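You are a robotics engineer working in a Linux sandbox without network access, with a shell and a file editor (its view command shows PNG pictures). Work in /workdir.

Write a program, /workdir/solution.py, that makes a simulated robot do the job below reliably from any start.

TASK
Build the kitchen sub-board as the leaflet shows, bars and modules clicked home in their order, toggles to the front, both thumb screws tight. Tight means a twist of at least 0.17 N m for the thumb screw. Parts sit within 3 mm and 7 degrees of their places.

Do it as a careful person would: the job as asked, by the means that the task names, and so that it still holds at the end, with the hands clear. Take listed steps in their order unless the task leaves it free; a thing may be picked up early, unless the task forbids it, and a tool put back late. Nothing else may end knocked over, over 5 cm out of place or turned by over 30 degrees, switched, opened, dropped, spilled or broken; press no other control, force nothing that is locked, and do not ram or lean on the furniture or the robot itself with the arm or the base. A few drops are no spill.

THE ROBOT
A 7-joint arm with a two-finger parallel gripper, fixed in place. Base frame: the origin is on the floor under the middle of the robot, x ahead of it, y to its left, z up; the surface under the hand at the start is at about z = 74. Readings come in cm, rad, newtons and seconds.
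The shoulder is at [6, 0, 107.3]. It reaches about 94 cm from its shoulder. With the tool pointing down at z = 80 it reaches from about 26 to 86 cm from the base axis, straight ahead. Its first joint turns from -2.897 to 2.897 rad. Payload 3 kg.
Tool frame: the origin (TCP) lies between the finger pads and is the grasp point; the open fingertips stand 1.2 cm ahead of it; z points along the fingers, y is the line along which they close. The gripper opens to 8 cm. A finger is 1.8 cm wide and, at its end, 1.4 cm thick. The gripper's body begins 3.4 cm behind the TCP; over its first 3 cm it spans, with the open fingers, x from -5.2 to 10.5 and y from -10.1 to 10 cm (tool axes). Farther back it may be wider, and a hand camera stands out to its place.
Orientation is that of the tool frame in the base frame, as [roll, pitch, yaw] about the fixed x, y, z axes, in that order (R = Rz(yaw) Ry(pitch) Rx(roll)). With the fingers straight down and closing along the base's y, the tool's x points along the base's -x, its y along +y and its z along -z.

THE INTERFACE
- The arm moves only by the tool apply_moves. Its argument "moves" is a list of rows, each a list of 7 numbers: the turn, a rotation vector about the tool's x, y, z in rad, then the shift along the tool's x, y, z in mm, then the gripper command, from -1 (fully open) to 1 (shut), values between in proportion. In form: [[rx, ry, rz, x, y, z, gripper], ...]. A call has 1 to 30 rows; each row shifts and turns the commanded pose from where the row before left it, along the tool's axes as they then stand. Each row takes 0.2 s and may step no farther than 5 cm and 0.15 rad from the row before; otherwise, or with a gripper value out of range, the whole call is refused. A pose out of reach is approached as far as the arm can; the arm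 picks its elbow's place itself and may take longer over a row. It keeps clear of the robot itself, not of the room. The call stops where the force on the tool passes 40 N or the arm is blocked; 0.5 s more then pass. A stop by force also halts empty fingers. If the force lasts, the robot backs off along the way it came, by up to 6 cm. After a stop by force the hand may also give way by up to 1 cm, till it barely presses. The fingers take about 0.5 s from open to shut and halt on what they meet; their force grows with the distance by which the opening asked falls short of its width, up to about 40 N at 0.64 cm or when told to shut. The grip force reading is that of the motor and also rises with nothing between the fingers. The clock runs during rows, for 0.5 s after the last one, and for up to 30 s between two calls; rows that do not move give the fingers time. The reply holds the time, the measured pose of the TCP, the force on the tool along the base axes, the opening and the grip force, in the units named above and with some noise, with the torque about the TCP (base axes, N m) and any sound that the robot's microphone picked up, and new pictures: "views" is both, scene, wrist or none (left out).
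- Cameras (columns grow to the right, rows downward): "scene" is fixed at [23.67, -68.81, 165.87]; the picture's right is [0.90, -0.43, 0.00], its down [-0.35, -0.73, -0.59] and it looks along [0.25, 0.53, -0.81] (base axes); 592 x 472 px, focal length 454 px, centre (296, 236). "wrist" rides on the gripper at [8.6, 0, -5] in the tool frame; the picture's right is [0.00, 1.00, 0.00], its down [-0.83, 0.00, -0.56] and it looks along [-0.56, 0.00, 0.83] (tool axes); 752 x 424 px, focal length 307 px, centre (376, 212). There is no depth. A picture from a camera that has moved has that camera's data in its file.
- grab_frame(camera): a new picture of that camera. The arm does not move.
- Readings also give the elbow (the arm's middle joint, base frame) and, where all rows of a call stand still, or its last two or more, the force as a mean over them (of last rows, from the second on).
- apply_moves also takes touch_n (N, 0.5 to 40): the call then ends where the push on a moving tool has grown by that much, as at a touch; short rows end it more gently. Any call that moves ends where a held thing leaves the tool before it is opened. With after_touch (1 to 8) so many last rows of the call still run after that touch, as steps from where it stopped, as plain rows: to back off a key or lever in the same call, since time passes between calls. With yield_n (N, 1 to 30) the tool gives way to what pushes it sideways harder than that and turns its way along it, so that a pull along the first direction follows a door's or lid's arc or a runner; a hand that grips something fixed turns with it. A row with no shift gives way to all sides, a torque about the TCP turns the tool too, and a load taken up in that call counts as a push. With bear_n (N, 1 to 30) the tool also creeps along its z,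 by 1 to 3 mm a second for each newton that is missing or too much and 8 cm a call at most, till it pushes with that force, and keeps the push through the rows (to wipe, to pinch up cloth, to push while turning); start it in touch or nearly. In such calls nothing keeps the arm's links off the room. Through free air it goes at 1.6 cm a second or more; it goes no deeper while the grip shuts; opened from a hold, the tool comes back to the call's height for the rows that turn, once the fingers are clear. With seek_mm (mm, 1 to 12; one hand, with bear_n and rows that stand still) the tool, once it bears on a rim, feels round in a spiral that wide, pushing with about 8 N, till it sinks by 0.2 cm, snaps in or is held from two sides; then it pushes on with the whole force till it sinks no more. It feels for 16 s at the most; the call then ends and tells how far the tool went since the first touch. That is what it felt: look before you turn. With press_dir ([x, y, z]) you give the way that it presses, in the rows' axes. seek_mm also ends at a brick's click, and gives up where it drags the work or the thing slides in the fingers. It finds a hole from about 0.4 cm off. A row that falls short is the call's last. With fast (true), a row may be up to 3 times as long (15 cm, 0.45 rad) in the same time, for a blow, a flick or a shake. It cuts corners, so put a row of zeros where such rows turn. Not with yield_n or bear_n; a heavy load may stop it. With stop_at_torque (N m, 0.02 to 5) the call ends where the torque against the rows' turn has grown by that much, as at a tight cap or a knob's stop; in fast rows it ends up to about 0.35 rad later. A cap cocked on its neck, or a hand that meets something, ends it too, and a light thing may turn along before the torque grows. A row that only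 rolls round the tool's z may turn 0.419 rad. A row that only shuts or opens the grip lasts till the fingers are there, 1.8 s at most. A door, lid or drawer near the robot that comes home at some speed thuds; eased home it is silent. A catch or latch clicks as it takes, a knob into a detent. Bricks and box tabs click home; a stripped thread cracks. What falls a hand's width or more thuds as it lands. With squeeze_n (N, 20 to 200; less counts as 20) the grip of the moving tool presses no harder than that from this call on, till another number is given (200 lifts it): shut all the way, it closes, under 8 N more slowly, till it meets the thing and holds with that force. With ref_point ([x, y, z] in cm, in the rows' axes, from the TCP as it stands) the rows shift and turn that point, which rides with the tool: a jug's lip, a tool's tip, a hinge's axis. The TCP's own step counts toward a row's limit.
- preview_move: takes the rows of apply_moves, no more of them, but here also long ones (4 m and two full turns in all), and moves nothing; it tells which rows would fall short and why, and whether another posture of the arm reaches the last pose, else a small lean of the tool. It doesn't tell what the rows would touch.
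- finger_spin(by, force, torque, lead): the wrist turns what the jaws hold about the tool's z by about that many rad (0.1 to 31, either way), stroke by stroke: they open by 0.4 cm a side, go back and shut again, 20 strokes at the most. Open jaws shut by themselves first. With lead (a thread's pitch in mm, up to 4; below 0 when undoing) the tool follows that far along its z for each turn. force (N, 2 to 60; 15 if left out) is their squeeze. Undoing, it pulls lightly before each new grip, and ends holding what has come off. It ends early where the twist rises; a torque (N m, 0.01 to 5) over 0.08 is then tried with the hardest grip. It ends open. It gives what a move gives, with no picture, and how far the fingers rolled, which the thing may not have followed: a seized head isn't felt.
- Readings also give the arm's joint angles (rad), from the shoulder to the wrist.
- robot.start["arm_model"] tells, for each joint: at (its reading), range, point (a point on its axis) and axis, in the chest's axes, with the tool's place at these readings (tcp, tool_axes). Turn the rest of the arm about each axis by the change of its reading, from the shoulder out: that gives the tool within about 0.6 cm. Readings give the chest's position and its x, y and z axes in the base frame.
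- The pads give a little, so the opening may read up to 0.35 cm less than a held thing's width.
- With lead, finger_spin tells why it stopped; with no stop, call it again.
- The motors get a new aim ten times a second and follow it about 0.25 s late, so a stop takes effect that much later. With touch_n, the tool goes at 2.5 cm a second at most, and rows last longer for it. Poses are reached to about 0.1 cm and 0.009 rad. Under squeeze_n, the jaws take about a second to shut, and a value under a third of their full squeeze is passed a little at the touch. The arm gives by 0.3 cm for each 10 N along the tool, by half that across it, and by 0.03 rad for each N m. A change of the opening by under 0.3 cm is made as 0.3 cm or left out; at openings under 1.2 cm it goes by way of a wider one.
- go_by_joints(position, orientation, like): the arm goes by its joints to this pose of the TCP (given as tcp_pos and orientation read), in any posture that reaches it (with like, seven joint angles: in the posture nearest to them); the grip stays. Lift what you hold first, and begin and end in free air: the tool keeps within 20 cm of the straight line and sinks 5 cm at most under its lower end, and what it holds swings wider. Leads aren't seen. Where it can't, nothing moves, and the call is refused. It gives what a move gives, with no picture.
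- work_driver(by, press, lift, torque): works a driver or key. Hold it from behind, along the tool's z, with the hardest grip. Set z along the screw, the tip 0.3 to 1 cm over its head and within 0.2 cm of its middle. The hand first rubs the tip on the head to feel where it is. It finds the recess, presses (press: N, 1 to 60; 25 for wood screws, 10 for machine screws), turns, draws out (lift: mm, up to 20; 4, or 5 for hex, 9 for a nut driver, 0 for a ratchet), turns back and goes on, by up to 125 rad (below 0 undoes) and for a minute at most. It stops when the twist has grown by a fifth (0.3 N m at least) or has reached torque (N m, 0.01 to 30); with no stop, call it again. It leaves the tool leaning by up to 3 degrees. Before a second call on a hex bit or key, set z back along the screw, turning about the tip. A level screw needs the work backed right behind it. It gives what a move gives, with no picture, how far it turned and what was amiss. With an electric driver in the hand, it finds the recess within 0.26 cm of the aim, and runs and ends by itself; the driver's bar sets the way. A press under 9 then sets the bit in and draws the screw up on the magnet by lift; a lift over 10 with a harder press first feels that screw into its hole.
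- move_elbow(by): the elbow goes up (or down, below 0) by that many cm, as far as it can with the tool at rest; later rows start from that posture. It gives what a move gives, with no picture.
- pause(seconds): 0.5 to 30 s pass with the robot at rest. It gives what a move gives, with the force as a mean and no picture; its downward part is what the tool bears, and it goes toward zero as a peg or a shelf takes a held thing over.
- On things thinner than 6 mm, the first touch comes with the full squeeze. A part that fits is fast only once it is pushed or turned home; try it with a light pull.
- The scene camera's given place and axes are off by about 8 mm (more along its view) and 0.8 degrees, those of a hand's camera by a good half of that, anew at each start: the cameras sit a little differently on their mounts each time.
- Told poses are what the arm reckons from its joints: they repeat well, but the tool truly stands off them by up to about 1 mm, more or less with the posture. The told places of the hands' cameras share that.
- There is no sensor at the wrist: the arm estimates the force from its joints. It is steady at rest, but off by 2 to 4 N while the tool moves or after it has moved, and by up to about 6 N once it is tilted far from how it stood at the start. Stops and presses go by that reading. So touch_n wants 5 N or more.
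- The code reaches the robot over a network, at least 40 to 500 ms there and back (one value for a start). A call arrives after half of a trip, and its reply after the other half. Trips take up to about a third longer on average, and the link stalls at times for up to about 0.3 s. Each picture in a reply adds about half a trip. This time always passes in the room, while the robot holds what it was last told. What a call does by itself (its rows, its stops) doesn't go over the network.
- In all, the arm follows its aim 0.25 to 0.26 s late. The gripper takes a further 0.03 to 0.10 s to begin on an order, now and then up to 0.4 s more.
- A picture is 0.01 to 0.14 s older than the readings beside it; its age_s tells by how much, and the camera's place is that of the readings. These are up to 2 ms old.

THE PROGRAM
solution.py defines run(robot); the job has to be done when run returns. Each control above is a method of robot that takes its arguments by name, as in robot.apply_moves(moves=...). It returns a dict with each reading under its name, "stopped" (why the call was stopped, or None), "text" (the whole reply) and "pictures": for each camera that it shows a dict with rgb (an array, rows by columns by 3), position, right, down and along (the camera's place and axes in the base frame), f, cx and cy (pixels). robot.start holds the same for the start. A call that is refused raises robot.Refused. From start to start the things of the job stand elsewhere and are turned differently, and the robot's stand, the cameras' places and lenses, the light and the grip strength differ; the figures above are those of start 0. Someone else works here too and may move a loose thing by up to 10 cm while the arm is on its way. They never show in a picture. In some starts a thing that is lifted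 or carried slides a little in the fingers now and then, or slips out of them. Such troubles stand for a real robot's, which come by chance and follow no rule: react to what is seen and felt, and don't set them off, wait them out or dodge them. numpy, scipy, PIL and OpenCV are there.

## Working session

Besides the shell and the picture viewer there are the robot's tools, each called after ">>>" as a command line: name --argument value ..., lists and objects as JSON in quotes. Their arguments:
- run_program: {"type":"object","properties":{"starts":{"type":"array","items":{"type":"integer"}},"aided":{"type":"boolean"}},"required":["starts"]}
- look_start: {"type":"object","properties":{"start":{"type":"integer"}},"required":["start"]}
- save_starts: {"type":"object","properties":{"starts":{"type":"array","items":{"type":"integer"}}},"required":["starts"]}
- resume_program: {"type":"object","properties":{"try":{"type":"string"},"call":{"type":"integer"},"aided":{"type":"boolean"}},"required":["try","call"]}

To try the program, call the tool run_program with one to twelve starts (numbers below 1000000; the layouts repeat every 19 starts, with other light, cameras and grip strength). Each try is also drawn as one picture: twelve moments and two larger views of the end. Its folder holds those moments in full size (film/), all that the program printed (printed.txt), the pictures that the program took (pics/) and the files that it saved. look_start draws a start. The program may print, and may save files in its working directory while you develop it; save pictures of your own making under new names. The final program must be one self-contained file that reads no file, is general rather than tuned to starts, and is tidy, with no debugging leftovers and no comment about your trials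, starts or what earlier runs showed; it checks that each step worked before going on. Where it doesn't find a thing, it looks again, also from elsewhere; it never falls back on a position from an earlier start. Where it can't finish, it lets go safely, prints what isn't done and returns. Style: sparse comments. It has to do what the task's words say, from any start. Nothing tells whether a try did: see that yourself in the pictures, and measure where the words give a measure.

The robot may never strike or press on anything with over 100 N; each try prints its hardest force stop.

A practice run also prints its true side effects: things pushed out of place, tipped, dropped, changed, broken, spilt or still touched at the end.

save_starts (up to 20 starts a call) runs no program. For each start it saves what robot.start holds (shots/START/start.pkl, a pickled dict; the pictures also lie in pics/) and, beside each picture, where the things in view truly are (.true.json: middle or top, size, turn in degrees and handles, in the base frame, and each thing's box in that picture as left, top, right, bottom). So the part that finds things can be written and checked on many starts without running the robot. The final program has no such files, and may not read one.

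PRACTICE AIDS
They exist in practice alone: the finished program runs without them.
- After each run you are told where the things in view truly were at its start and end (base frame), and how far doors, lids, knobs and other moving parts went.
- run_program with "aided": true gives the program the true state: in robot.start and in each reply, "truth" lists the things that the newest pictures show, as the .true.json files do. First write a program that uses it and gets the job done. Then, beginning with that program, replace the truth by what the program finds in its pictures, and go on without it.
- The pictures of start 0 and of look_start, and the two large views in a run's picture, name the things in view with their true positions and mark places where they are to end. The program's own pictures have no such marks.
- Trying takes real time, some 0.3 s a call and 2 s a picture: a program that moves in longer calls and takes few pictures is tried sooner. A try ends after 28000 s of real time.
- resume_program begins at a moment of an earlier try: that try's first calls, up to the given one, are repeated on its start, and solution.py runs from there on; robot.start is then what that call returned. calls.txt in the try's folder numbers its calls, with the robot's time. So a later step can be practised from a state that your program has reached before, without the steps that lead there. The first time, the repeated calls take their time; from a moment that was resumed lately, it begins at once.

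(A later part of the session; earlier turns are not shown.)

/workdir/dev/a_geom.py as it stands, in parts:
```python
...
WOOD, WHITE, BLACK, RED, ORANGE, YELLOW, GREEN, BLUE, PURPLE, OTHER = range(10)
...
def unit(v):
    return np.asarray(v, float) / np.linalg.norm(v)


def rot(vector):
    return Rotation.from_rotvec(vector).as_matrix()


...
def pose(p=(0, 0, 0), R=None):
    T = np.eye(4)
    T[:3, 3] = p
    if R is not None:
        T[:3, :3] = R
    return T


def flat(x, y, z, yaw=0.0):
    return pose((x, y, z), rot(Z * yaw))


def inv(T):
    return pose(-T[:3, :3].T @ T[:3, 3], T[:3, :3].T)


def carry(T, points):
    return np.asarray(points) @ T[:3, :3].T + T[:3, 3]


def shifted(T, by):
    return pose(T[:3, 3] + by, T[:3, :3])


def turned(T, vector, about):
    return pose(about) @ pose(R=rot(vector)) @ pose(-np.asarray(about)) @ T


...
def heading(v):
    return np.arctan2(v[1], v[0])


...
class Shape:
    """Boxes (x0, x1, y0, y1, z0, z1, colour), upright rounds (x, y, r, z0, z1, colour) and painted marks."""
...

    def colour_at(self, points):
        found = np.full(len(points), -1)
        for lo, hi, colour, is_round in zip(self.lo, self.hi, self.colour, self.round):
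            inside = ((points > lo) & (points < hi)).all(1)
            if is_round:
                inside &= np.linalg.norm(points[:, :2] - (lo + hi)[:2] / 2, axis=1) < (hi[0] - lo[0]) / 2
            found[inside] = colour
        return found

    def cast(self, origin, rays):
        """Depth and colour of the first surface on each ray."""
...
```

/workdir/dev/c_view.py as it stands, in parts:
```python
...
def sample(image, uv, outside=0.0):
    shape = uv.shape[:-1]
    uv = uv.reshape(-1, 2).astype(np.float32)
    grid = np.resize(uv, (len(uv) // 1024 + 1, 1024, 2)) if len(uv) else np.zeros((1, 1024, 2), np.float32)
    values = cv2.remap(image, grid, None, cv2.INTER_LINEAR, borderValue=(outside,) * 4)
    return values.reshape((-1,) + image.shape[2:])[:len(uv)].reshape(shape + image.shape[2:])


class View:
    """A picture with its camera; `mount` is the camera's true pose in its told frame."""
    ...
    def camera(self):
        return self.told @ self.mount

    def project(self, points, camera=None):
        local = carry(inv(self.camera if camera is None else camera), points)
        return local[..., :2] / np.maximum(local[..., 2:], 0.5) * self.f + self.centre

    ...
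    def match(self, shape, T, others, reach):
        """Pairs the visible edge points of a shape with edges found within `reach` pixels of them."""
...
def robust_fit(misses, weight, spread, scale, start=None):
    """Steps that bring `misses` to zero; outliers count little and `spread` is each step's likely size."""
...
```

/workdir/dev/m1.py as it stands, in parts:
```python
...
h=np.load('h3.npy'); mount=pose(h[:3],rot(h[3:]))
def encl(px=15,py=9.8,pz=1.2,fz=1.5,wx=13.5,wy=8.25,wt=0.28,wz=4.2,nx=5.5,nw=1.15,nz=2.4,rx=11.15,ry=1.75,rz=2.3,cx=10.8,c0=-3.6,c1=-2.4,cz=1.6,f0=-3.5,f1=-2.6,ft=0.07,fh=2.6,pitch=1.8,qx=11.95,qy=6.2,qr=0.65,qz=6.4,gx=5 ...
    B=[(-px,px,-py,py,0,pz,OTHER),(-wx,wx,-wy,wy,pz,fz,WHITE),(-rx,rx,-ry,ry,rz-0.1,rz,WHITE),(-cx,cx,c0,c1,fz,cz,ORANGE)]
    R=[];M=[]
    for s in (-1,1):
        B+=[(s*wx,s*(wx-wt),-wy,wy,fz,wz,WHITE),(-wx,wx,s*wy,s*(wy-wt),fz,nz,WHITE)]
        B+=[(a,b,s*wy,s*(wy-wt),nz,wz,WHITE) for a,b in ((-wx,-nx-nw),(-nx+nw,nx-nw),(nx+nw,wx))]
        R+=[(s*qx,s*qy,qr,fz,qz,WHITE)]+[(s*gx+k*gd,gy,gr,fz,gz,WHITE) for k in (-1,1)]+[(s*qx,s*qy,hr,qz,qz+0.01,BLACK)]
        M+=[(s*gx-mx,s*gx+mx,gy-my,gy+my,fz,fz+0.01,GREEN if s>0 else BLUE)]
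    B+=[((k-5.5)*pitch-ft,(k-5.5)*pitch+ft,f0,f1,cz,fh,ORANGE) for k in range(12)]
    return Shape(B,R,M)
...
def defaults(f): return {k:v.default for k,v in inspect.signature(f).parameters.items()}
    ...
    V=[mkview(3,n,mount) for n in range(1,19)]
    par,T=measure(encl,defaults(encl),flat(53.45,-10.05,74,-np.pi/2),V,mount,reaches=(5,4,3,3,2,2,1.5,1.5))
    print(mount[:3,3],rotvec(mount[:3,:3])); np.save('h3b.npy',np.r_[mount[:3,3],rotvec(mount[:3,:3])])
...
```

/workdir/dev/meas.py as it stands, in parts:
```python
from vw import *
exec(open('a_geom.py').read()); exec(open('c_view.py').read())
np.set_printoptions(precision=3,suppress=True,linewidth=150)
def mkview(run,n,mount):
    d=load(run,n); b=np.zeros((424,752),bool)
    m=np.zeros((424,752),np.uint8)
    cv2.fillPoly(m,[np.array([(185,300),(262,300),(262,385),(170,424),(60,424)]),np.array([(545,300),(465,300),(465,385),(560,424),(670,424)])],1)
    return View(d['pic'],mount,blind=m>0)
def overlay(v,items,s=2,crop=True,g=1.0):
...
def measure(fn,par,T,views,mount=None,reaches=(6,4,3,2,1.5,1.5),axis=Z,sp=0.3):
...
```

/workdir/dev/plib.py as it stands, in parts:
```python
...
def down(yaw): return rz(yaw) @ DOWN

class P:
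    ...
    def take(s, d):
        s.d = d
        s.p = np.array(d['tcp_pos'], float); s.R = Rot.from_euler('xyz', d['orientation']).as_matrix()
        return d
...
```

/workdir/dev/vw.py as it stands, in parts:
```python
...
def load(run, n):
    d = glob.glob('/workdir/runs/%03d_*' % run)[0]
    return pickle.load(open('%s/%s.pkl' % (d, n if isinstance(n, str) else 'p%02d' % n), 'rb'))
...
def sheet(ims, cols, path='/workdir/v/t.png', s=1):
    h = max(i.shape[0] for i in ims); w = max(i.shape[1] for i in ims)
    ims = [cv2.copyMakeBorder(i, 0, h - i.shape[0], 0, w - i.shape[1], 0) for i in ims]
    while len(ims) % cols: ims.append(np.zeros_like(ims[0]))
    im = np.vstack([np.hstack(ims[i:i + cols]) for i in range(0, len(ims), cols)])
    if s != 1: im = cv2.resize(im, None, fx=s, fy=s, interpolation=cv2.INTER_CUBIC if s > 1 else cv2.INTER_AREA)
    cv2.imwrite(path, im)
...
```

View /workdir/v/t.png

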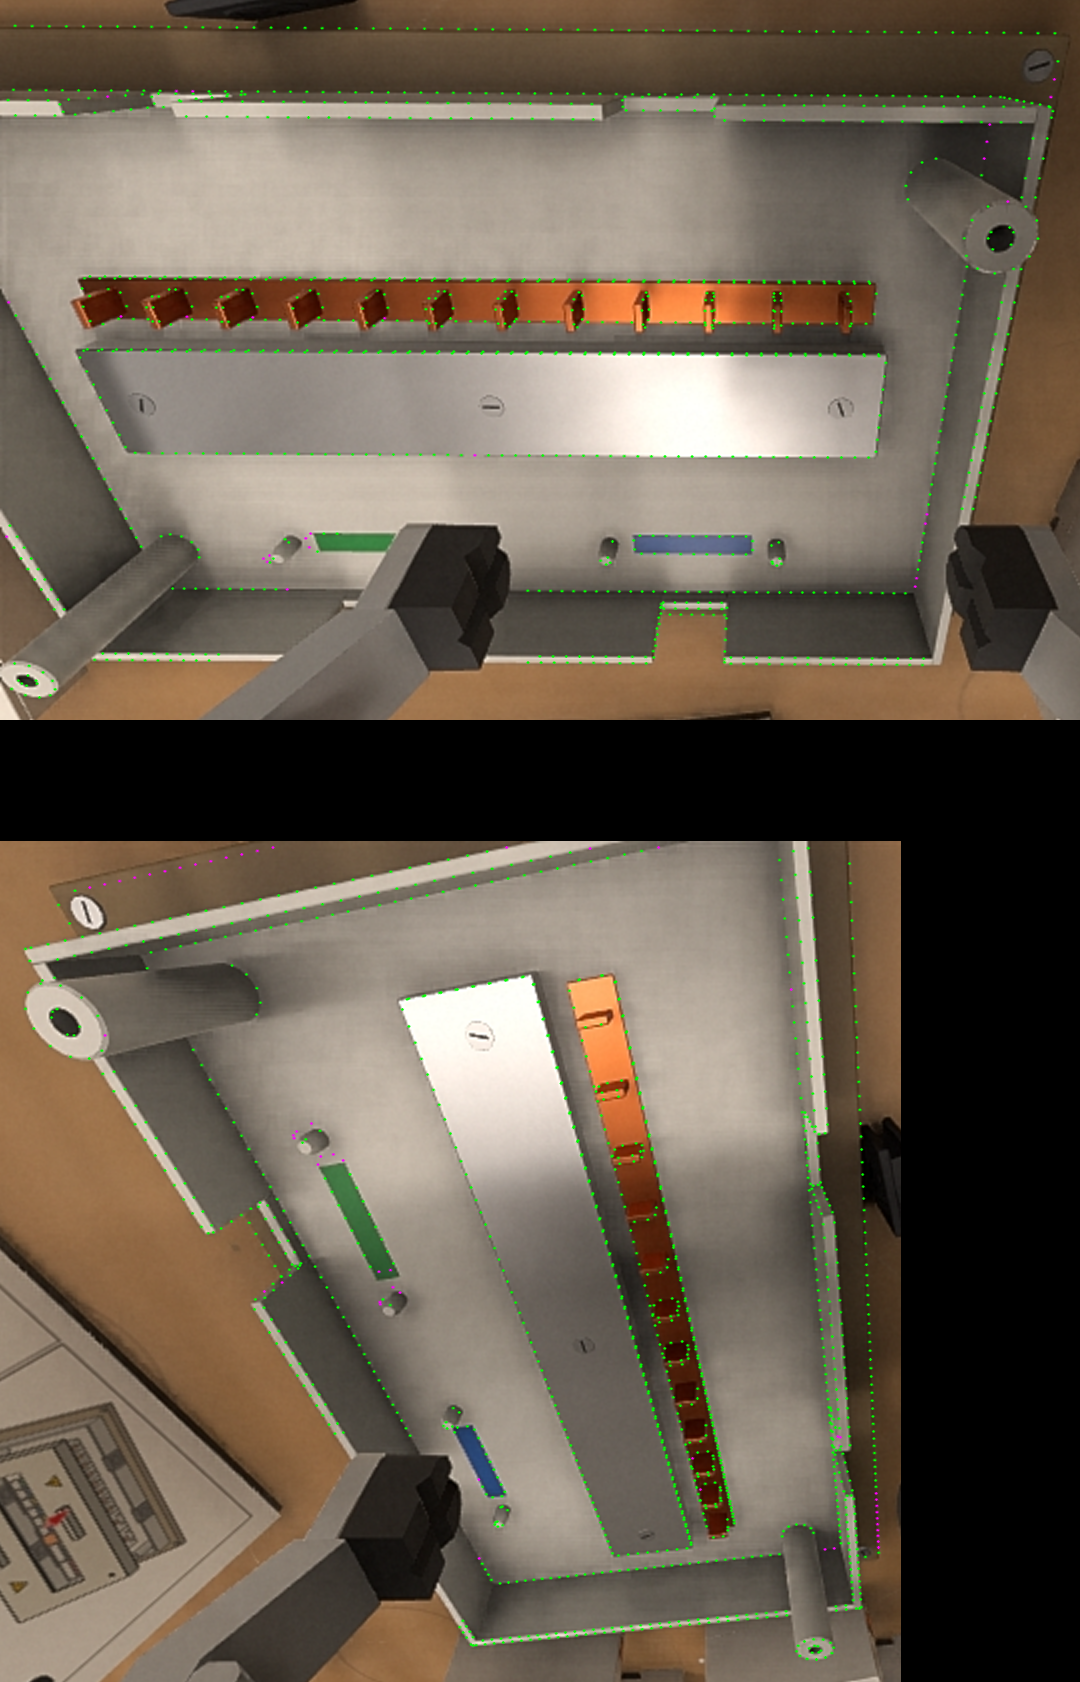

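```bash
cd /workdir/dev; python3 - <<'EOF'
s=open('m1.py').read()
s=s.replace("px=15,py=9.8,pz=1.2,fz=1.5,wx=13.5,wy=8.25,wt=0.28,wz=4.2,nx=5.5,nw=1.15,nz=2.4","px=15.1,py=9.9,pz=1.2,fz=1.6,wx=13.5,wy=8.3,wt=0.3,wz=4.2,nx=5.5,nw=1.15,nz=2.6,gx2=5.1,gd2=2.8").replace("gx=5.4,gy=5.9","gx=5.5,gy=5.85").replace("cz=1.6","cz=1.75").replace("fh=2.6","fh=2.8")
s=s.replace("        R+=[(s*qx","        if s>0: gx,gd=gx2,gd2\n        R+=[(s*qx")
s=s.replace("(5,4,3,3,2,2,1.5,1.5)","(3,3,2,2,1.5,1.5)").replace("    sheet([","    0 and sheet([")
open('m1.py','w').write(s)
EOF
python3 m1.py
cat > m2.py <<'EOF'
from m1 import *
h=np.load('h3b.npy'); mount=pose(h[:3],rot(h[3:]))
def mod(col,w0):
    def f(w=w0,L=4.1,sl=1.8,sd=0.5,sh=4.4,ny=2.25,nz=6.6,pw=w0-0.1,p0=-2.15,p1=0.65,tw=w0-0.3,t0=-1.8,t1=-0.95,tz=7.4,lw=0.4,l0=0.9,l1=1.8,ly=-4.15):
        B=[(-w,w,-L,-sl,0,sd,WHITE),(-w,w,L,sl,0,sd,WHITE),(-w,w,-L,L,sd,sh,WHITE),(-w,w,-ny,ny,sh,nz,WHITE)]
        M=[(-lw,lw,ly,-L,l0,l1,ORANGE)]
        if col: B+=[(-tw,tw,t0,t1,nz,tz,col)]; M+=[(-pw,pw,p0,p1,nz,nz+0.02,col)]
        return Shape(B,[],M)
    return f
def carrier(w=0.88,L=4.1,sl=1.8,sd=0.5,fl=3.0,sh=4.4,ny=2.3,lw=0.4,l0=0.9,l1=1.8,ly=-4.15):
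    return Shape([(-w,w,-L,-sl,0,sd,WHITE),(-w,w,L,sl,0,sd,WHITE),(-w,w,-L,L,sd,fl,WHITE),(-w,w,-L,-ny,fl,sh,WHITE),(-w,w,L,ny,fl,sh,WHITE)],[],[(-lw,lw,ly,-L,l0,l1,ORANGE)])
def bar(col):
    def f(L=4.0,w=0.7,h=1.8,bl=3.7,bw=0.4,bh=2.35):
        return Shape([(-L,L,-w,w,0,h,col),(-bl,bl,-bw,bw,h,bh,YELLOW)])
    return f
def grom(L=1.45,w=0.5,h=2.5,g=0.2,c=1.08,c0=0.4,c1=2.1):
    return Shape([(-L,L,-w,-g,0,h,BLACK),(-L,L,w,g,0,h,BLACK),(-c,c,-g,g,c0,c1,BLACK)])
def cover(L=13.5,W=8.3,h=2.5,t=0.3,wx=10.95,wy=2.4,hx=3.0,hy=5.4,ht=0.4,hz=3.9,qx=12,qy=6.2,qr=0.3):
    B=[];R=[]
    for s in (-1,1):
        B+=[(-L,L,s*wy,s*W,h-t,h,WHITE),(s*wx,s*L,-wy,wy,h-t,h,WHITE),(-L,L,s*W,s*(W-0.3),0,h-t,WHITE),(s*L,s*(L-0.3),-W,W,0,h-t,WHITE),(-hx,hx,s*hy-ht,s*hy+ht,h,hz,WHITE)]
        R+=[(s*qx,s*qy,qr,h,h+0.01,BLACK)]
    return Shape(B,R)
def screw(r=1.2,z0=2.0,z1=3.0): return Shape([],[(0,0,r,z0,z1,BLACK)])
def block(L=4.6,W=1.6,h=2.0): return Shape([(-L,L,-W,W,0,h,WOOD)])
def cart(w=0.85,L=2.25,h=3.6): return Shape([(-w,w,-L,L,0,h,ORANGE)])
def lying(x,y,z,yaw,side,hz):  # part z along yaw
    zz=np.array([np.cos(yaw),np.sin(yaw),0]); xx=Z*side
    return pose(np.array([x,y,z])-zz*hz,np.array([xx,np.cross(zz,xx),zz]).T)
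if __name__=='__main__':
    V={n:mkview(3,n,mount) for n in range(11,42)}; out=[]; d=np.radians
    def go(name,f,T,ns,show,g=1.2,**k):
        print(name); par,T=measure(f,defaults(f),T,[V[n] for n in ns],**k)
        for n in show: im=overlay(V[n],[(f(**par),T)],4,g=g); out.append(cv2.resize(im,None,fx=470/max(im.shape),fy=470/max(im.shape),interpolation=cv2.INTER_AREA))
    go('main',mod(RED,1.78),flat(44.7,15.4,74,d(-87)),[31,32,33,34,40,41,39],[32])
    go('c16',mod(BLUE,0.88),flat(62.6,37.8,74,d(-59)),[35,36,37,38],[38])
    go('blank',mod(0,0.88),lying(56.2,29.4,74.88,d(93),-1,3.3),[35,36,37,38],[37])
    go('carrier',carrier,lying(36.9,-2,74.88,d(102),-1,2.2),[28,29,30,15,19,21],[29])
    zz=np.array([np.cos(d(-42)),np.sin(d(-42)),0]);xx=np.array([np.cos(d(48)),np.sin(d(48)),0])
    go('earth',bar(GREEN),pose(np.array([35.7,-29.5,74.7])-1.2*zz,np.array([xx,np.cross(zz,xx),zz]).T),[23,24,25,22],[24])
    go('grom',grom,flat(36.4,-13.1,74,d(98)),[15,19,20,21,22,14],[20],g=4,reaches=(3,2,1.5,1.5))
    go('cover',cover,flat(57.9,-42.5,74,d(-99)),[25,26,27,23,13,16],[26])
    go('screw',screw,flat(36.3,28.3,74,0),[39,40,41,31,32,33,38],[40],reaches=(8,6,4,3,2,1.5))
    go('block',block,flat(35.3,25.7,74,d(69)),[39,40,41,31,32,33,38],[39],reaches=(8,6,4,3,2,1.5))
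    go('cart',cart,lying(75.2,8.2,74.85,d(-48),1,1.8),[12,13,16,17,35],[13],reaches=(8,6,4,3,2,1.5))
    sheet(out,4)
EOF
python3 m2.py
```

```text
{'px': 15.014, 'py': 9.713, 'pz': 1.104, 'fz': 1.598, 'wx': 13.489, 'wy': 8.296, 'wt': 0.294, 'wz': 4.161, 'nx': 5.494, 'nw': 1.134, 'nz': 2.065, 'gx2': 5.189, 'gd2': 2.795, 'rx': 11.127, 'ry': 1.698, 'rz': 2.31, 'cx': 10.801, 'c0': -3.606, 'c1': -2.412, 'cz': 1.74, 'f0': -3.396, 'f1': -2.6, 'ft': 0.086, 'fh': 2.767, 'pitch': 1.799, 'qx': 11.993, 'qy': 6.191, 'qr': 0.679, 'qz': 6.371, 'gx': 5.498, 'gy': 5.838, 'gd': 2.793, 'gr': 0.164, 'gz': 2.332, 'mx': 1.994, 'my': 0.398, 'hr': 0.238} [ 53.461 -10.07   74.   ] -90.0 med 0.175 views 18
[ 0.413 -0.113 -0.981] [ 0.005  0.002 -0.003]
main
{'w': 1.769, 'L': 4.083, 'sl': 1.78, 'sd': 0.442, 'sh': 4.367, 'ny': 2.231, 'nz': 6.571, 'pw': 1.64, 'p0': -2.093, 'p1': 0.698, 'tw': 1.415, 't0': -1.627, 't1': -0.937, 'tz': 7.304, 'lw': 0.4, 'l0': 0.911, 'l1': 1.823, 'ly': -4.084} [44.658 15.284 74.   ] -86.7 med 0.204 views 7
c16
{'w': 0.858, 'L': 4.078, 'sl': 1.771, 'sd': 0.41, 'sh': 4.347, 'ny': 2.226, 'nz': 6.553, 'pw': 0.749, 'p0': -2.088, 'p1': 0.708, 'tw': 0.532, 't0': -1.693, 't1': -0.92, 'tz': 7.367, 'lw': 0.444, 'l0': 1.018, 'l1': 1.996, 'ly': -4.116} [62.55  37.743 74.   ] -59.2 med 0.234 views 4
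blank
{'w': 0.829, 'L': 4.091, 'sl': 1.783, 'sd': 0.486, 'sh': 4.378, 'ny': 2.245, 'nz': 6.567, 'pw': 0.78, 'p0': -2.15, 'p1': 0.65, 'tw': 0.58, 't0': -1.8, 't1': -0.95, 'tz': 7.4, 'lw': 0.298, 'l0': 0.855, 'l1': 1.877, 'ly': -4.11} [56.327 26.039 74.88 ] 0.0 med 0.189 views 4
carrier
{'w': 0.854, 'L': 4.082, 'sl': 1.783, 'sd': 0.496, 'fl': 3.02, 'sh': 4.373, 'ny': 2.268, 'lw': 0.332, 'l0': 0.962, 'l1': 1.8, 'ly': -4.16} [37.319 -4.178 74.88 ] 0.0 med 0.167 views 6
earth
{'L': 3.986, 'w': 0.668, 'h': 1.773, 'bl': 3.793, 'bw': 0.413, 'bh': 2.352} [ 34.783 -28.725  74.7  ] 48.0 med 0.173 views 4
grom
{'L': 1.417, 'w': 0.476, 'h': 2.432, 'g': 0.213, 'c': 1.086, 'c0': 0.376, 'c1': 2.393} [ 36.337 -13.143  74.   ] 98.3 med 0.298 views 5
cover
{'L': 13.494, 'W': 8.295, 'h': 2.453, 't': 0.018, 'wx': 10.842, 'wy': 2.322, 'hx': 2.936, 'hy': 5.484, 'ht': 0.34, 'hz': 3.791, 'qx': 11.995, 'qy': 6.197, 'qr': 0.291} [ 57.831 -42.548  74.   ] -98.6 med 0.12 views 5
screw
{'r': 1.219, 'z0': 2.392, 'z1': 3.369} [36.232 28.221 74.   ] -0.0 med 0.228 views 6
block
{'L': 4.835, 'W': 1.593, 'h': 1.948} [35.293 25.739 74.   ] 69.0 med 0.183 views 7
cart
{'w': 0.809, 'L': 2.251, 'h': 3.542} [73.923  9.444 74.85 ] 0.0 med 0.222 views 5
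```

View /workdir/v/t.png

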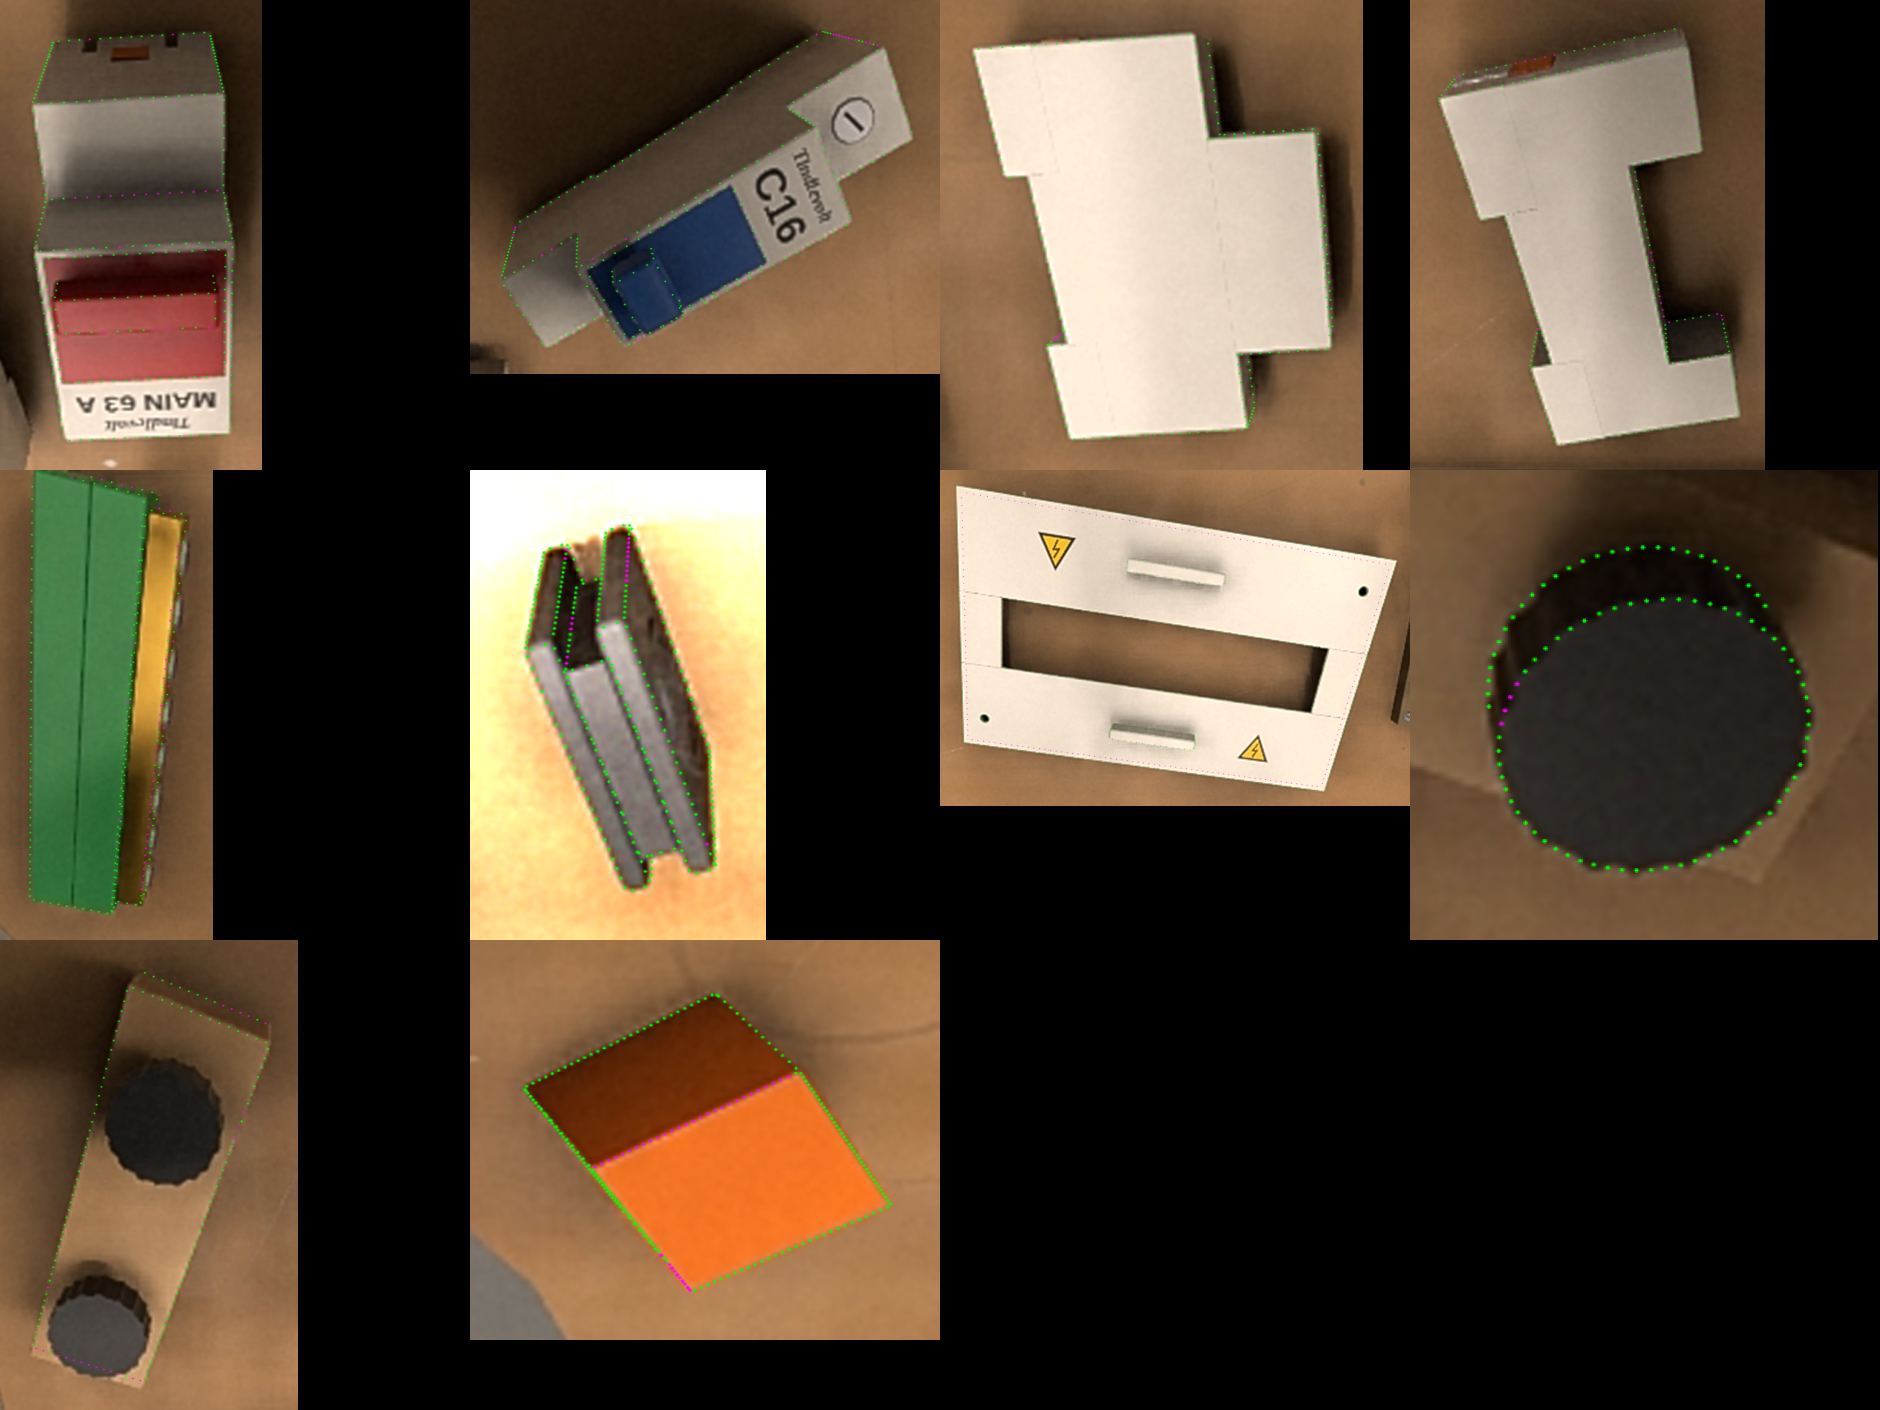

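```bash
cd /workdir/dev; cat > b_parts.py <<'EOF'


# ---------------------------------------------------------------- the parts
# Each part's frame: origin under its middle, x along the rail, y to the back, z up.

def both(make):
    return [item for s in (-1, 1) for item in make(s)]


def module_shape(units, colour=None, socket=False):
    w = 0.9 * units - 0.03
    boxes = both(lambda s: [(-w, w, 1.79 * s, 4.09 * s, 0, 0.5, WHITE)])
    marks = [(-0.4, 0.4, -4.13, -4.09, 0.95, 1.85, ORANGE)]
    if socket:
        boxes += [(-w, w, -4.09, 4.09, 0.5, 3.02, WHITE)]
        boxes += both(lambda s: [(-w, w, 2.28 * s, 4.09 * s, 3.02, 4.39, WHITE)])
    else:
        boxes += [(-w, w, -4.09, 4.09, 0.5, 4.39, WHITE), (-w, w, -2.24, 2.24, 4.39, 6.59, WHITE)]
    if colour is not None:
        boxes += [(0.34 - w, w - 0.34, -1.67, -0.93, 6.59, 7.37, colour)]
        marks += [(0.12 - w, w - 0.12, -2.09, 0.7, 6.59, 6.61, colour)]
    return Shape(boxes, marks=marks)


def bar_shape(colour):
    return Shape([(-3.99, 3.99, -0.69, 0.69, 0, 1.79, colour), (-3.79, 3.79, -0.41, 0.41, 1.79, 2.36, YELLOW)])


PEGS = {'neutral bar': (-5.5, 5.84), 'earth bar': (5.19, 5.84)}
POSTS = [(-12.0, -6.2), (12.0, 6.2)]
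NOTCHES = [(-5.5, -8.15), (5.5, -8.15), (-5.5, 8.15), (5.5, 8.15)]
FLOOR, RAIL_SEAT, WALL_TOP, FIN_TOP = 1.6, 1.82, 4.18, 2.8


def case_shape():
    boxes = [(-15, 15, -9.75, 9.75, 0, 1.12, OTHER), (-13.5, 13.5, -8.3, 8.3, 1.12, FLOOR, WHITE),
             (-11.13, 11.13, -1.7, 1.7, 2.22, 2.32, WHITE), (-10.8, 10.8, -3.6, -2.41, FLOOR, 1.75, ORANGE)]
    boxes += both(lambda s: [(13.2 * s, 13.5 * s, -8.3, 8.3, FLOOR, WALL_TOP, WHITE),
                             (-13.5, 13.5, 8 * s, 8.3 * s, FLOOR, 2.08, WHITE)])
    boxes += both(lambda s: [(a, b, 8 * s, 8.3 * s, 2.08, WALL_TOP, WHITE)
                             for a, b in ((-13.5, -6.635), (-4.365, 4.365), (6.635, 13.5))])
    boxes += [(x - 0.085, x + 0.085, -3.4, -2.6, 1.75, FIN_TOP - 0.02, ORANGE) for x in np.arange(-9.9, 10, 1.8)]
    rounds = [(x, y, 0.68, FLOOR, 6.38, WHITE) for x, y in POSTS] + [(x, y, 0.24, 6.38, 6.39, BLACK) for x, y in POSTS]
    marks = [(x - 2, x + 2, y - 0.4, y + 0.4, FLOOR, FLOOR + 0.01, colour)
             for (x, y), colour in zip(PEGS.values(), (BLUE, GREEN))]
    return Shape(boxes, rounds, marks)


def cover_shape():
    boxes = both(lambda s: [(-13.5, 13.5, 2.32 * s, 8.3 * s, 2.42, 2.48, WHITE),
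                            (10.85 * s, 13.5 * s, -2.32, 2.32, 2.42, 2.48, WHITE),
                            (-13.5, 13.5, 8 * s, 8.3 * s, 0, 2.42, WHITE),
                            (13.2 * s, 13.5 * s, -8, 8, 0, 2.42, WHITE),
                            (-2.96, 2.96, 5.13 * s, 5.85 * s, 2.48, 3.85, WHITE)])
    return Shape(boxes, [(x, y, 0.29, 2.48, 2.49, BLACK) for x, y in POSTS])


class Kind:
    """A type of part. `ups` are its own directions that may point up when it rests.
    `same` are half-turn axes that leave it as it was, `alike` those that only its marks give away."""

    def __init__(self, name, shape, count=1, ups=(Z,), same=(), alike=(), perches=(0.0,)):
        self.name, self.shape, self.count, self.perches = name, shape, count, perches
        self.ups = [unit(up) for up in ups]
        self.same = [np.eye(4)] + [turned(np.eye(4), axis * np.pi, shape.middle) for axis in same]
        self.alike = [turned(np.eye(4), axis * np.pi, shape.middle) for axis in alike]
        self.grips = None

    def resting(self, up):
        """Its pose on the plane z = 0 with that side up and its middle over the origin."""
        axis = np.cross(up, Z)
        R = rot((unit(axis) if np.linalg.norm(axis) > 1e-6 else X) * np.arccos(np.clip(up[2], -1, 1)))
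        middle = R @ self.shape.middle
        return pose((-middle[0], -middle[1], -self.shape.lowest(pose(R=R))), R)


class Thing:
    def __init__(self, kind, T):
        self.kind, self.shape, self.T = kind, kind.shape, T
        self.fitted = False

    @property
    def middle(self):
        return carry(self.T, self.shape.middle)

    @property
    def body(self):
        return self.shape, self.T


SIDES = (Z, X, -X, Y, -Y)
CASE = Kind('case', case_shape())
LEAFLET = Kind('leaflet', Shape([(-21, 21, -14.85, 14.85, 0, 0.15, WHITE)]), ups=[(0, 0.866, 0.5)])
BLOCK = Kind('screw block', Shape([(-4.85, 4.85, -1.6, 1.6, 0, 1.98, WOOD)]), same=[Z])
COVER = Kind('cover', cover_shape(), same=[Z])
GROMMET = Kind('grommet', Shape(both(lambda s: [(-1.43, 1.43, 0.2 * s, 0.49 * s, 0, 2.47, BLACK)])
                                + [(-1.09, 1.09, -0.2, 0.2, 0.38, 2.47, BLACK)]), 4, (Z, Y), [Z])
NEUTRAL = Kind('neutral bar', bar_shape(BLUE), 1, (Z, Y, X, -Z), [Z])
EARTH = Kind('earth bar', bar_shape(GREEN), 1, (Z, Y, X, -Z), [Z])
MAIN = Kind('main switch', module_shape(2, RED), 1, SIDES)
SAFETY = Kind('safety switch', module_shape(2, BLACK), 1, SIDES)
CARRIER = Kind('surge carrier', module_shape(1, socket=True), 1, SIDES + (-Z,), alike=[Z])
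CARTRIDGE = Kind('surge cartridge', Shape([(-0.84, 0.84, -2.24, 2.24, 0, 3.57, ORANGE)],
                                          marks=[(-0.45, 0.45, -0.4, 0.4, 3.57, 3.59, GREEN)]),
                 1, (Z, X, Y, -Z), [Z], [Y])
C32 = Kind('32 A breaker', module_shape(1, PURPLE), 1, SIDES)
C20 = Kind('20 A breaker', module_shape(1, YELLOW), 2, SIDES)
C16 = Kind('16 A breaker', module_shape(1, BLUE), 2, SIDES)
C10 = Kind('10 A breaker', module_shape(1, GREEN), 1, SIDES)
BLANK = Kind('blank', module_shape(1), 1, SIDES + (-Z,), alike=[Z])
SCREW = Kind('thumb screw', Shape(rounds=[(0, 0, 1.22, 1.6, 2.6, BLACK), (0, 0, 0.45, 1.2, 1.6, OTHER),
                                          (0, 0, 0.2, 0, 1.2, OTHER)]), 2, (Z, -Z), perches=(0.0, 0.8, 2.0))
LOOSE = [COVER, MAIN, SAFETY, C32, C20, C16, C10, BLANK, CARRIER, CARTRIDGE, NEUTRAL, EARTH, SCREW, GROMMET]
EOF
python3 - <<'EOF'
s=open('a_geom.py').read()
s=s.replace('''    def colour_at(self, points):''','''    def lowest(self, T):
        half, up = (self.hi - self.lo)[:self.solids] / 2, np.abs(T[2, :3])
        drop = np.where(self.round[:self.solids], half[:, 0] * np.hypot(*up[:2]) + half[:, 2] * up[2], half @ up)
        return (carry(T, self.lo[:self.solids] + half)[:, 2] - drop).min()

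    def colour_at(self, points):''')
open('a_geom.py','w').write(s)
EOF
cat > d_find.py <<'EOF'


# ---------------------------------------------------------------- finding things

class Plan:
    """The pictures laid onto level planes over a patch of the table."""

    def __init__(self, views, frame, half, cell):
        self.views, self.cell = views, cell
        self.corner = frame @ pose((-half[0], -half[1], 0))
        self.size = int(2 * half[0] / cell), int(2 * half[1] / cell)
        self.maps = {}

    def lay(self, view, image, height):
        plane = inv(view.camera) @ shifted(self.corner, Z * height)
        lens = np.array([[view.f, 0, view.centre[0]], [0, view.f, view.centre[1]], [0, 0, 1]])
        H = lens @ np.c_[plane[:3, :2] * self.cell, plane[:3, 3]]
        laid = cv2.warpPerspective(image, H, self.size, flags=cv2.WARP_INVERSE_MAP | cv2.INTER_LINEAR)
        ahead = H[2, 0] * np.arange(self.size[0]) + H[2, 1] * np.arange(self.size[1])[:, None] + H[2, 2]
        return laid * np.where(ahead > 2, (30 / np.maximum(ahead, 15)) ** 2, 0).astype(np.float32)

    def share(self, colour, height):
        """How much the views show that colour at each spot, and under None how well they see the spot."""
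        key = colour, round(height / self.cell)
        if key not in self.maps:
            total = sum(self.lay(v, v.clear if colour is None else v.clear * v.odds[colour], key[1] * self.cell)
                        for v in self.views)
            self.maps[key] = total if colour is None else total / (self.share(None, height) + 0.005)
        return self.maps[key]

    def cells(self, points):
        return carry(inv(self.corner), points)[..., :2] / self.cell

    def footprint(self, shape, T):
        mask = np.zeros(self.size[::-1], np.uint8)
        cv2.fillConvexPoly(mask, cv2.convexHull(np.round(self.cells(carry(T, shape.corners))).astype(np.int32)), 1)
        return mask > 0

    def guesses(self, kind, rest, taken, count):
        """The likeliest poses of a kind that rests so, with scores up to 1."""
        groups, anchor = stencil(kind.shape, rest)
        found = self.share(groups[0][0], anchor[2])
        stride = 2 if kind.shape.radius > 3 else 1
        rows, columns = (stride * k for k in np.nonzero(((found > 0.3) & ~taken)[::stride, ::stride]))
        if not len(rows):
            return []
        turns = np.linspace(0, 2 * np.pi, int(np.clip(12 * kind.shape.radius, 36, 90)), endpoint=False)
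        scores = np.ones((len(turns), len(rows)), np.float32)
        pad = int(2 * kind.shape.radius / self.cell) + 8
        width = self.size[0] + 2 * pad
        index = (rows + pad) * width + columns + pad
        padded = {}
        for colour, weight, points in groups:
            total = np.zeros_like(scores)
            for x, y, z in points - (anchor[0], anchor[1], 0):
                key = colour, round(z / self.cell)
                if key not in padded:
                    seen = self.share(None, z) > 0.005
                    value = self.share(colour, z) if colour >= 0 else 1 - self.share(-colour, z)
                    padded[key] = np.pad(np.where(seen, value, 0.4), pad, constant_values=0.4).ravel()
                spot = (x + 1j * y) * np.exp(1j * turns) / self.cell
                step = (np.round(spot.imag) * width + np.round(spot.real)).astype(int)
                total += padded[key][index + step[:, None]]
            scores *= (total / len(points) + 0.02) ** weight
        best, turn = scores.max(0), turns[scores.argmax(0)]
        out = []
        while len(out) < count and best.max() > 0.3:
            k = best.argmax()
            T = self.corner @ flat(columns[k] * self.cell, rows[k] * self.cell, 0, turn[k]) \
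                @ pose((-anchor[0], -anchor[1], 0)) @ rest
            out.append((float(best[k]), T))
            best[np.hypot(rows - rows[k], columns - columns[k]) * self.cell < 0.45 * kind.shape.radius + 0.5] = 0
        return out


def stencil(shape, rest):
    """Spots on a shape's top by colour, rarest first, and spots around it (under minus its main colour)."""
    step = np.clip(shape.radius / 20, 0.12, 0.25) if shape.radius < 20 else 1.2
    line = np.arange(-shape.radius - 2, shape.radius + 2, step)
    spots = np.stack(np.meshgrid(line, line), 2)
    eye = np.array([0, 0, 3000.0])
    rays = np.c_[spots.reshape(-1, 2) / eye[2], -np.ones(len(line) ** 2)]
    depth, colour = shape.cast(carry(inv(rest), eye), rays @ rest[:3, :3])
    height, colour = (eye[2] - depth).reshape(len(line), -1), colour.reshape(len(line), -1)
    gap, nearest = ndimage.distance_transform_edt(colour < 0, return_indices=True)
    points = np.dstack([spots, height[tuple(nearest)]])
    areas = sorted(((colour == c).sum(), c) for c in np.unique(colour) if 0 <= c < OTHER)
    areas = [(area, c) for area, c in areas if area * step ** 2 > 0.5]
    weights = np.array([area for area, _ in areas]) ** 0.25

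    def some(mask):
        return points[mask][np.random.default_rng(0).permutation(mask.sum())[:40]]

    groups = [(c, 0.6 * w / weights.sum(), some(colour == c)) for (_, c), w in zip(areas, weights)]
    margin = 0.3 + 0.03 * shape.radius
    groups.append((-areas[-1][1], 0.4, some((gap * step > margin) & (gap * step < 2 * margin + step))))
    inner = ndimage.distance_transform_edt(colour == areas[0][1]) - 0.01 * np.linalg.norm(spots, axis=2)
    return groups, points[np.unravel_index(inner.argmax(), inner.shape)]


def views_of(views, point, count):
    """The nearest views that have the point in the clear."""
    good = [v for v in views if sample(v.clear, v.project(point[None]))[0] > 0.5]
    return sorted(good, key=lambda v: np.linalg.norm(v.camera[:3, 3] - point))[:count]


LEVEL = (1, 1, 1e-5, 1e-6, 1e-6, 0.3)


def refine(shape, T, views, others=(), reaches=(6, 3, 1.5), spread=LEVEL):
    """Fits a pose to the edges in the views; also gives the share of its edges that were met."""
    centre, x, support = carry(T, shape.middle), np.zeros(6), 0.0

    def moved(step):
        return shifted(turned(T, step[3:], centre), step[:3])

    def misses(step):
        now = moved(step)
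        return np.concatenate([m.misses(now) for m in matches])

    for reach in reaches:
        matches = [v.match(shape, moved(x), others, reach) for v in views]
        weight = np.concatenate([m.weight for m in matches] + [[]])
        if len(weight) < 12:
            return T, 0.0
        x = robust_fit(misses, weight, spread, reach / 2.5, x)
        support = (np.minimum(weight / 0.25, 1) * np.exp(-(misses(x) / 0.9) ** 2)).mean()
    return moved(x), support


def pixels_of(view, bodies, most=2500):
    corners = np.vstack([view.project(carry(T, shape.corners)) for shape, T in bodies])
    low = np.maximum(corners.min(0), 0).astype(int)
    high = np.minimum(corners.max(0) + 1, view.clear.shape[::-1]).astype(int)
    stride = max(1, int(np.sqrt(np.prod(np.maximum(high - low, 0)) / most)))
    rows, columns = (k.ravel() for k in np.mgrid[low[1]:max(high[1], low[1]):stride, low[0]:max(high[0], low[0]):stride])
    return np.c_[columns, rows][view.clear[rows, columns] > 0], stride


def agreement(shape, T, views, others=()):
    """How well the pixels that the shape should fill have its colours (0 to 1), and their area in cm2."""
    hits, counts, area = np.zeros(OTHER + 1), np.zeros(OTHER + 1), 0.0
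    for view in views:
        uv, stride = pixels_of(view, [(shape, T)])
        depth, colour, owner = view.cast([(shape, T)] + list(others), uv)
        own = owner == 0
        hits += np.bincount(colour[own], view.odds[colour[own], uv[own, 1], uv[own, 0]], OTHER + 1)
        counts += np.bincount(colour[own], minlength=OTHER + 1)
        area += ((depth[own] * stride / view.f) ** 2).sum()
    weights = counts[:OTHER] ** 0.4
    return float((weights * hits[:OTHER] / (counts[:OTHER] + 1e-6)).sum() / (weights.sum() + 1e-6)), area


def preference(first, second, views, others=(), most=12000):
    """Area in cm2 that speaks for the first body against the second where they would look different."""
    total = 0.0
    for view in views:
        uv, stride = pixels_of(view, [first, second], most)
        (depth, a, _), (_, b, _) = (view.cast([body] + list(others), uv) for body in (first, second))
        differ = (a != b) & np.isfinite(depth)
        u, v = uv[differ].T
        total += ((view.odds[a[differ], v, u] - view.odds[b[differ], v, u]) * (depth[differ] * stride / view.f) ** 2).sum()
    return total
EOF
cat > core.py <<'EOF'
from vw import *
import os
for _f in sorted(glob.glob('/workdir/dev/[a-z]_*.py')): exec(compile(open(_f).read(), _f, 'exec'))
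np.set_printoptions(precision=2,suppress=True,linewidth=170)
def overlay(v,items,s=2,crop=False,g=1.0):
    im=cv2.resize(cv2.convertScaleAbs(v.rgb[...,::-1],alpha=g),None,fx=s,fy=s,interpolation=cv2.INTER_CUBIC); al=[np.zeros((0,2))]
    for sh,T in items:
        m=v.match(sh,T,[i for i in items if i[1] is not T],2); uv=v.project(carry(T,m.points)); al.append(uv)
        for p,w in zip(uv,m.weight): cv2.circle(im,tuple(np.round(((p+0.5)*s-0.5)*16).astype(int)),9,(0,255,0) if w>0.15 else (255,0,255),-1,cv2.LINE_AA,4)
    al=np.vstack(al)
    if crop and len(al):
        a=np.maximum((al.min(0)-12)*s,0).astype(int);b=((al.max(0)+12)*s).astype(int); im=im[a[1]:b[1],a[0]:b[0]]
    return im
EOF
cat > t1.py <<'EOF'
from core import *
import time
res={}
for i in range(19):
    t=time.time()
    d=pickle.load(open('../shots/%d/start.pkl'%i,'rb'))
    v=View(d['pictures']['scene'],np.eye(4))
    pl=Plan([v],pose((35,10,74)),(70,85),0.4); none=np.zeros(pl.size[::-1],bool)
    g=pl.guesses(CASE,np.eye(4),none,2)
    T,s=refine(CASE.shape,g[0][1],[v],reaches=(5,3,2),spread=(1,1,1,0.02,0.02,0.2))
    pl=Plan([v],g[0][1]@pose((5,25,0)),(50,35),0.6); none=np.zeros(pl.size[::-1],bool)
    l=pl.guesses(LEAFLET,LEAFLET.resting(LEAFLET.ups[0]),none,2)
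    L,ls=refine(LEAFLET.shape,l[0][1],[v],reaches=(12,8,5,3,2),spread=(2,2,1,0.02,0.02,0.2))
    L=inv(T)@L
    print(i,[round(x[0],2) for x in g],T[:3,3],np.degrees(heading(T[:3,0])).round(1),round(s,2),'leaf',[round(x[0],2) for x in l],round(ls,2),carry(L,[(-21,-14.85,0),(21,-14.85,0)]).ravel(),round(time.time()-t,1))
    res[i]=T
pickle.dump(res,open('case.pkl','wb'))
EOF
python3 t1.py
```

```text
0 [0.83, 0.4] [56.41 -9.56 73.73] -91.2 0.8 leaf [0.76, 0.76] 0.23 [35.44  1.99  0.35 -5.58 10.97 -0.18] 0.3
1 [0.74, 0.35] [41.64 42.19 73.47] -45.1 0.77 leaf [0.73, 0.72] 0.21 [  1.29  23.35   0.33 -40.7   24.04   0.09] 0.2
2 [0.74, 0.41] [46.59 41.14 73.97] -45.5 0.68 leaf [0.81, 0.77] 0.43 [  6.54  20.82   0.34 -34.24  30.84   0.73] 0.2
3 [0.77, 0.37] [41.77 35.1  74.07] -44.8 0.64 leaf [0.75, 0.71] 0.2 [  9.13  22.21  -0.67 -32.4   28.46  -1.4 ] 0.2
4 [0.75, 0.41] [47.48 41.43 73.7 ] -45.3 0.8 leaf [0.74, 0.71] 0.2 [31.54 29.37  0.5  -9.75 21.65  0.22] 0.3
5 [0.7, 0.38] [34.58 39.89 74.06] -45.6 0.81 leaf [0.75, 0.73] 0.33 [  4.87  23.66   0.37 -37.11  24.8    0.3 ] 0.2
6 [0.63, 0.37] [47.68 35.43 73.84] -45.0 0.58 leaf [0.74, 0.72] 0.25 [  2.82  17.71  -0.06 -39.18  17.73  -0.57] 0.2
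7 [0.78, 0.39] [36.28 39.   73.8 ] -44.8 0.79 leaf [0.75, 0.7] 0.18 [ 28.63  25.29   0.44 -13.24  28.61   0.4 ] 0.2
8 [0.7, 0.34] [42.49 33.95 74.06] -46.1 0.75 leaf [0.76, 0.73] 0.39 [40.43 62.04 -0.72 11.67 31.43 -0.34] 0.2
9 [0.63, 0.5] [50.89 44.14 73.71] -44.7 0.66 leaf [0.71, 0.7] 0.17 [ 16.5   16.18   0.76 -24.98   9.62   0.24] 0.3
10 [0.68, 0.36] [41.96 42.6  74.64] -44.7 0.83 leaf [0.73, 0.71] 0.23 [30.26  7.86 -0.47 -3.28 33.13 -1.16] 0.2
11 [0.88, 0.37] [44.94 46.75 74.74] -44.6 0.83 leaf [0.77, 0.76] 0.4 [39.46 23.33 -0.52 -2.49 25.37 -1.07] 0.3
12 [0.78, 0.3] [48.82 48.22 74.16] -44.9 0.8 leaf [0.78, 0.75] 0.56 [  9.15  17.03  -0.49 -21.49  45.76  -0.56] 0.2
13 [0.71, 0.4] [53.23 -0.18 73.46] -89.8 0.64 leaf [0.81, 0.78] 0.44 [  2.26  23.8    0.73 -37.95  35.87  -0.36] 0.2
14 [0.74, 0.43] [58.68  4.8  73.77] -90.0 0.79 leaf [0.72, 0.71] 0.22 [ 27.72  29.49   0.14 -13.93  24.06   0.32] 0.2
15 [0.79, 0.44] [52.61 37.33 73.59] -45.6 0.78 leaf [0.77, 0.75] 0.54 [ 20.53  23.43   0.61 -12.85  48.91   0.3 ] 0.2
16 [0.75, 0.4] [43.89 38.29 73.05] -44.9 0.82 leaf [0.73, 0.72] 0.18 [ 24.24  31.88   1.38 -16.42  21.36   1.03] 0.2
17 [0.79, 0.4] [44.72 35.4  74.63] -45.4 0.67 leaf [0.72, 0.7] 0.25 [ 21.23  25.84  -1.38 -18.89  38.25  -2.19] 0.2
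18 [0.68, 0.38] [44.25 30.55 73.96] -45.5 0.76 leaf [0.75, 0.71] 0.2 [  1.61  39.4   -0.63 -16.51   1.51  -0.25] 0.2
```

```bash
cd /workdir/dev; cat > p3.py <<'EOF'
def run(robot):
    np.set_printoptions(precision=3, suppress=True, linewidth=170)
    a = P(robot)
    a.go([53, -9, 95], down(0.3))
    def show(tag, d):
        a.take(d)
        print(tag, d['tcp_pos'], d['orientation'], d['wrist_force'], d['time_s'], d['stopped'])
    for i in range(3): show('pause', robot.pause(seconds=0.5))
    for i in range(3):
        d = robot.grab_frame(camera='wrist'); p = d['pictures']['wrist']
        print('grab', d.get('tcp_pos'), d.get('orientation'), p['position'], p['right'], p['along'])
    print(d.keys())
    for i in range(4): show('zero', robot.apply_moves(moves=[[0, 0, 0, 0, 0, 0, -1]]))
    for i in range(5): show('y+0.3mm', robot.apply_moves(moves=[[0, 0, 0, 0, 0.3, 0, -1]]))
    for i in range(3): show('y-1mm', robot.apply_moves(moves=[[0, 0, 0, 0, -1, 0, -1]]))
    for i in range(3): show('rz.005', robot.apply_moves(moves=[[0, 0, 0.005, 0, 0, 0, -1]]))
    for i in range(3): show('rx.005', robot.apply_moves(moves=[[0.005, 0, 0, 0, 0, 0, -1]]))
    for i in range(4): show('z+10', robot.apply_moves(moves=[[0, 0, 0, 0, 0, 10, -1]]))
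    for i in range(2): show('z-20 still', robot.apply_moves(moves=[[0, 0, 0, 0, 0, -20, -1]] + [[0, 0, 0, 0, 0, 0, -1]] * 5))
    for i in range(2): show('z+20 slow', robot.apply_moves(moves=[[0, 0, 0, 0, 0, 4, -1]] * 5, touch_n=6))
    for i in range(3):
        a.go([45, 10, 95], down(1.0)); a.go([53, -9, 90], down(0.3)); a.go([53, -9, 90], down(0.3)); a.go([53, -9, 90], down(0.3))
    d = a.go([53, -9, 100], down(0), views='wrist')
    print(d['pictures']['wrist']['position'], d['pictures']['wrist']['age_s'])
    d = a.go([95, -60, 110], down(0))
    print(d['text'])
    print(robot.preview_move(moves=[[0,0,0,-100,0,0,-1],[0,0,3,0,0,0,-1]])['text'])
EOF
cat plib.py p3.py > ../solution.py
```

```text
(no output)
```

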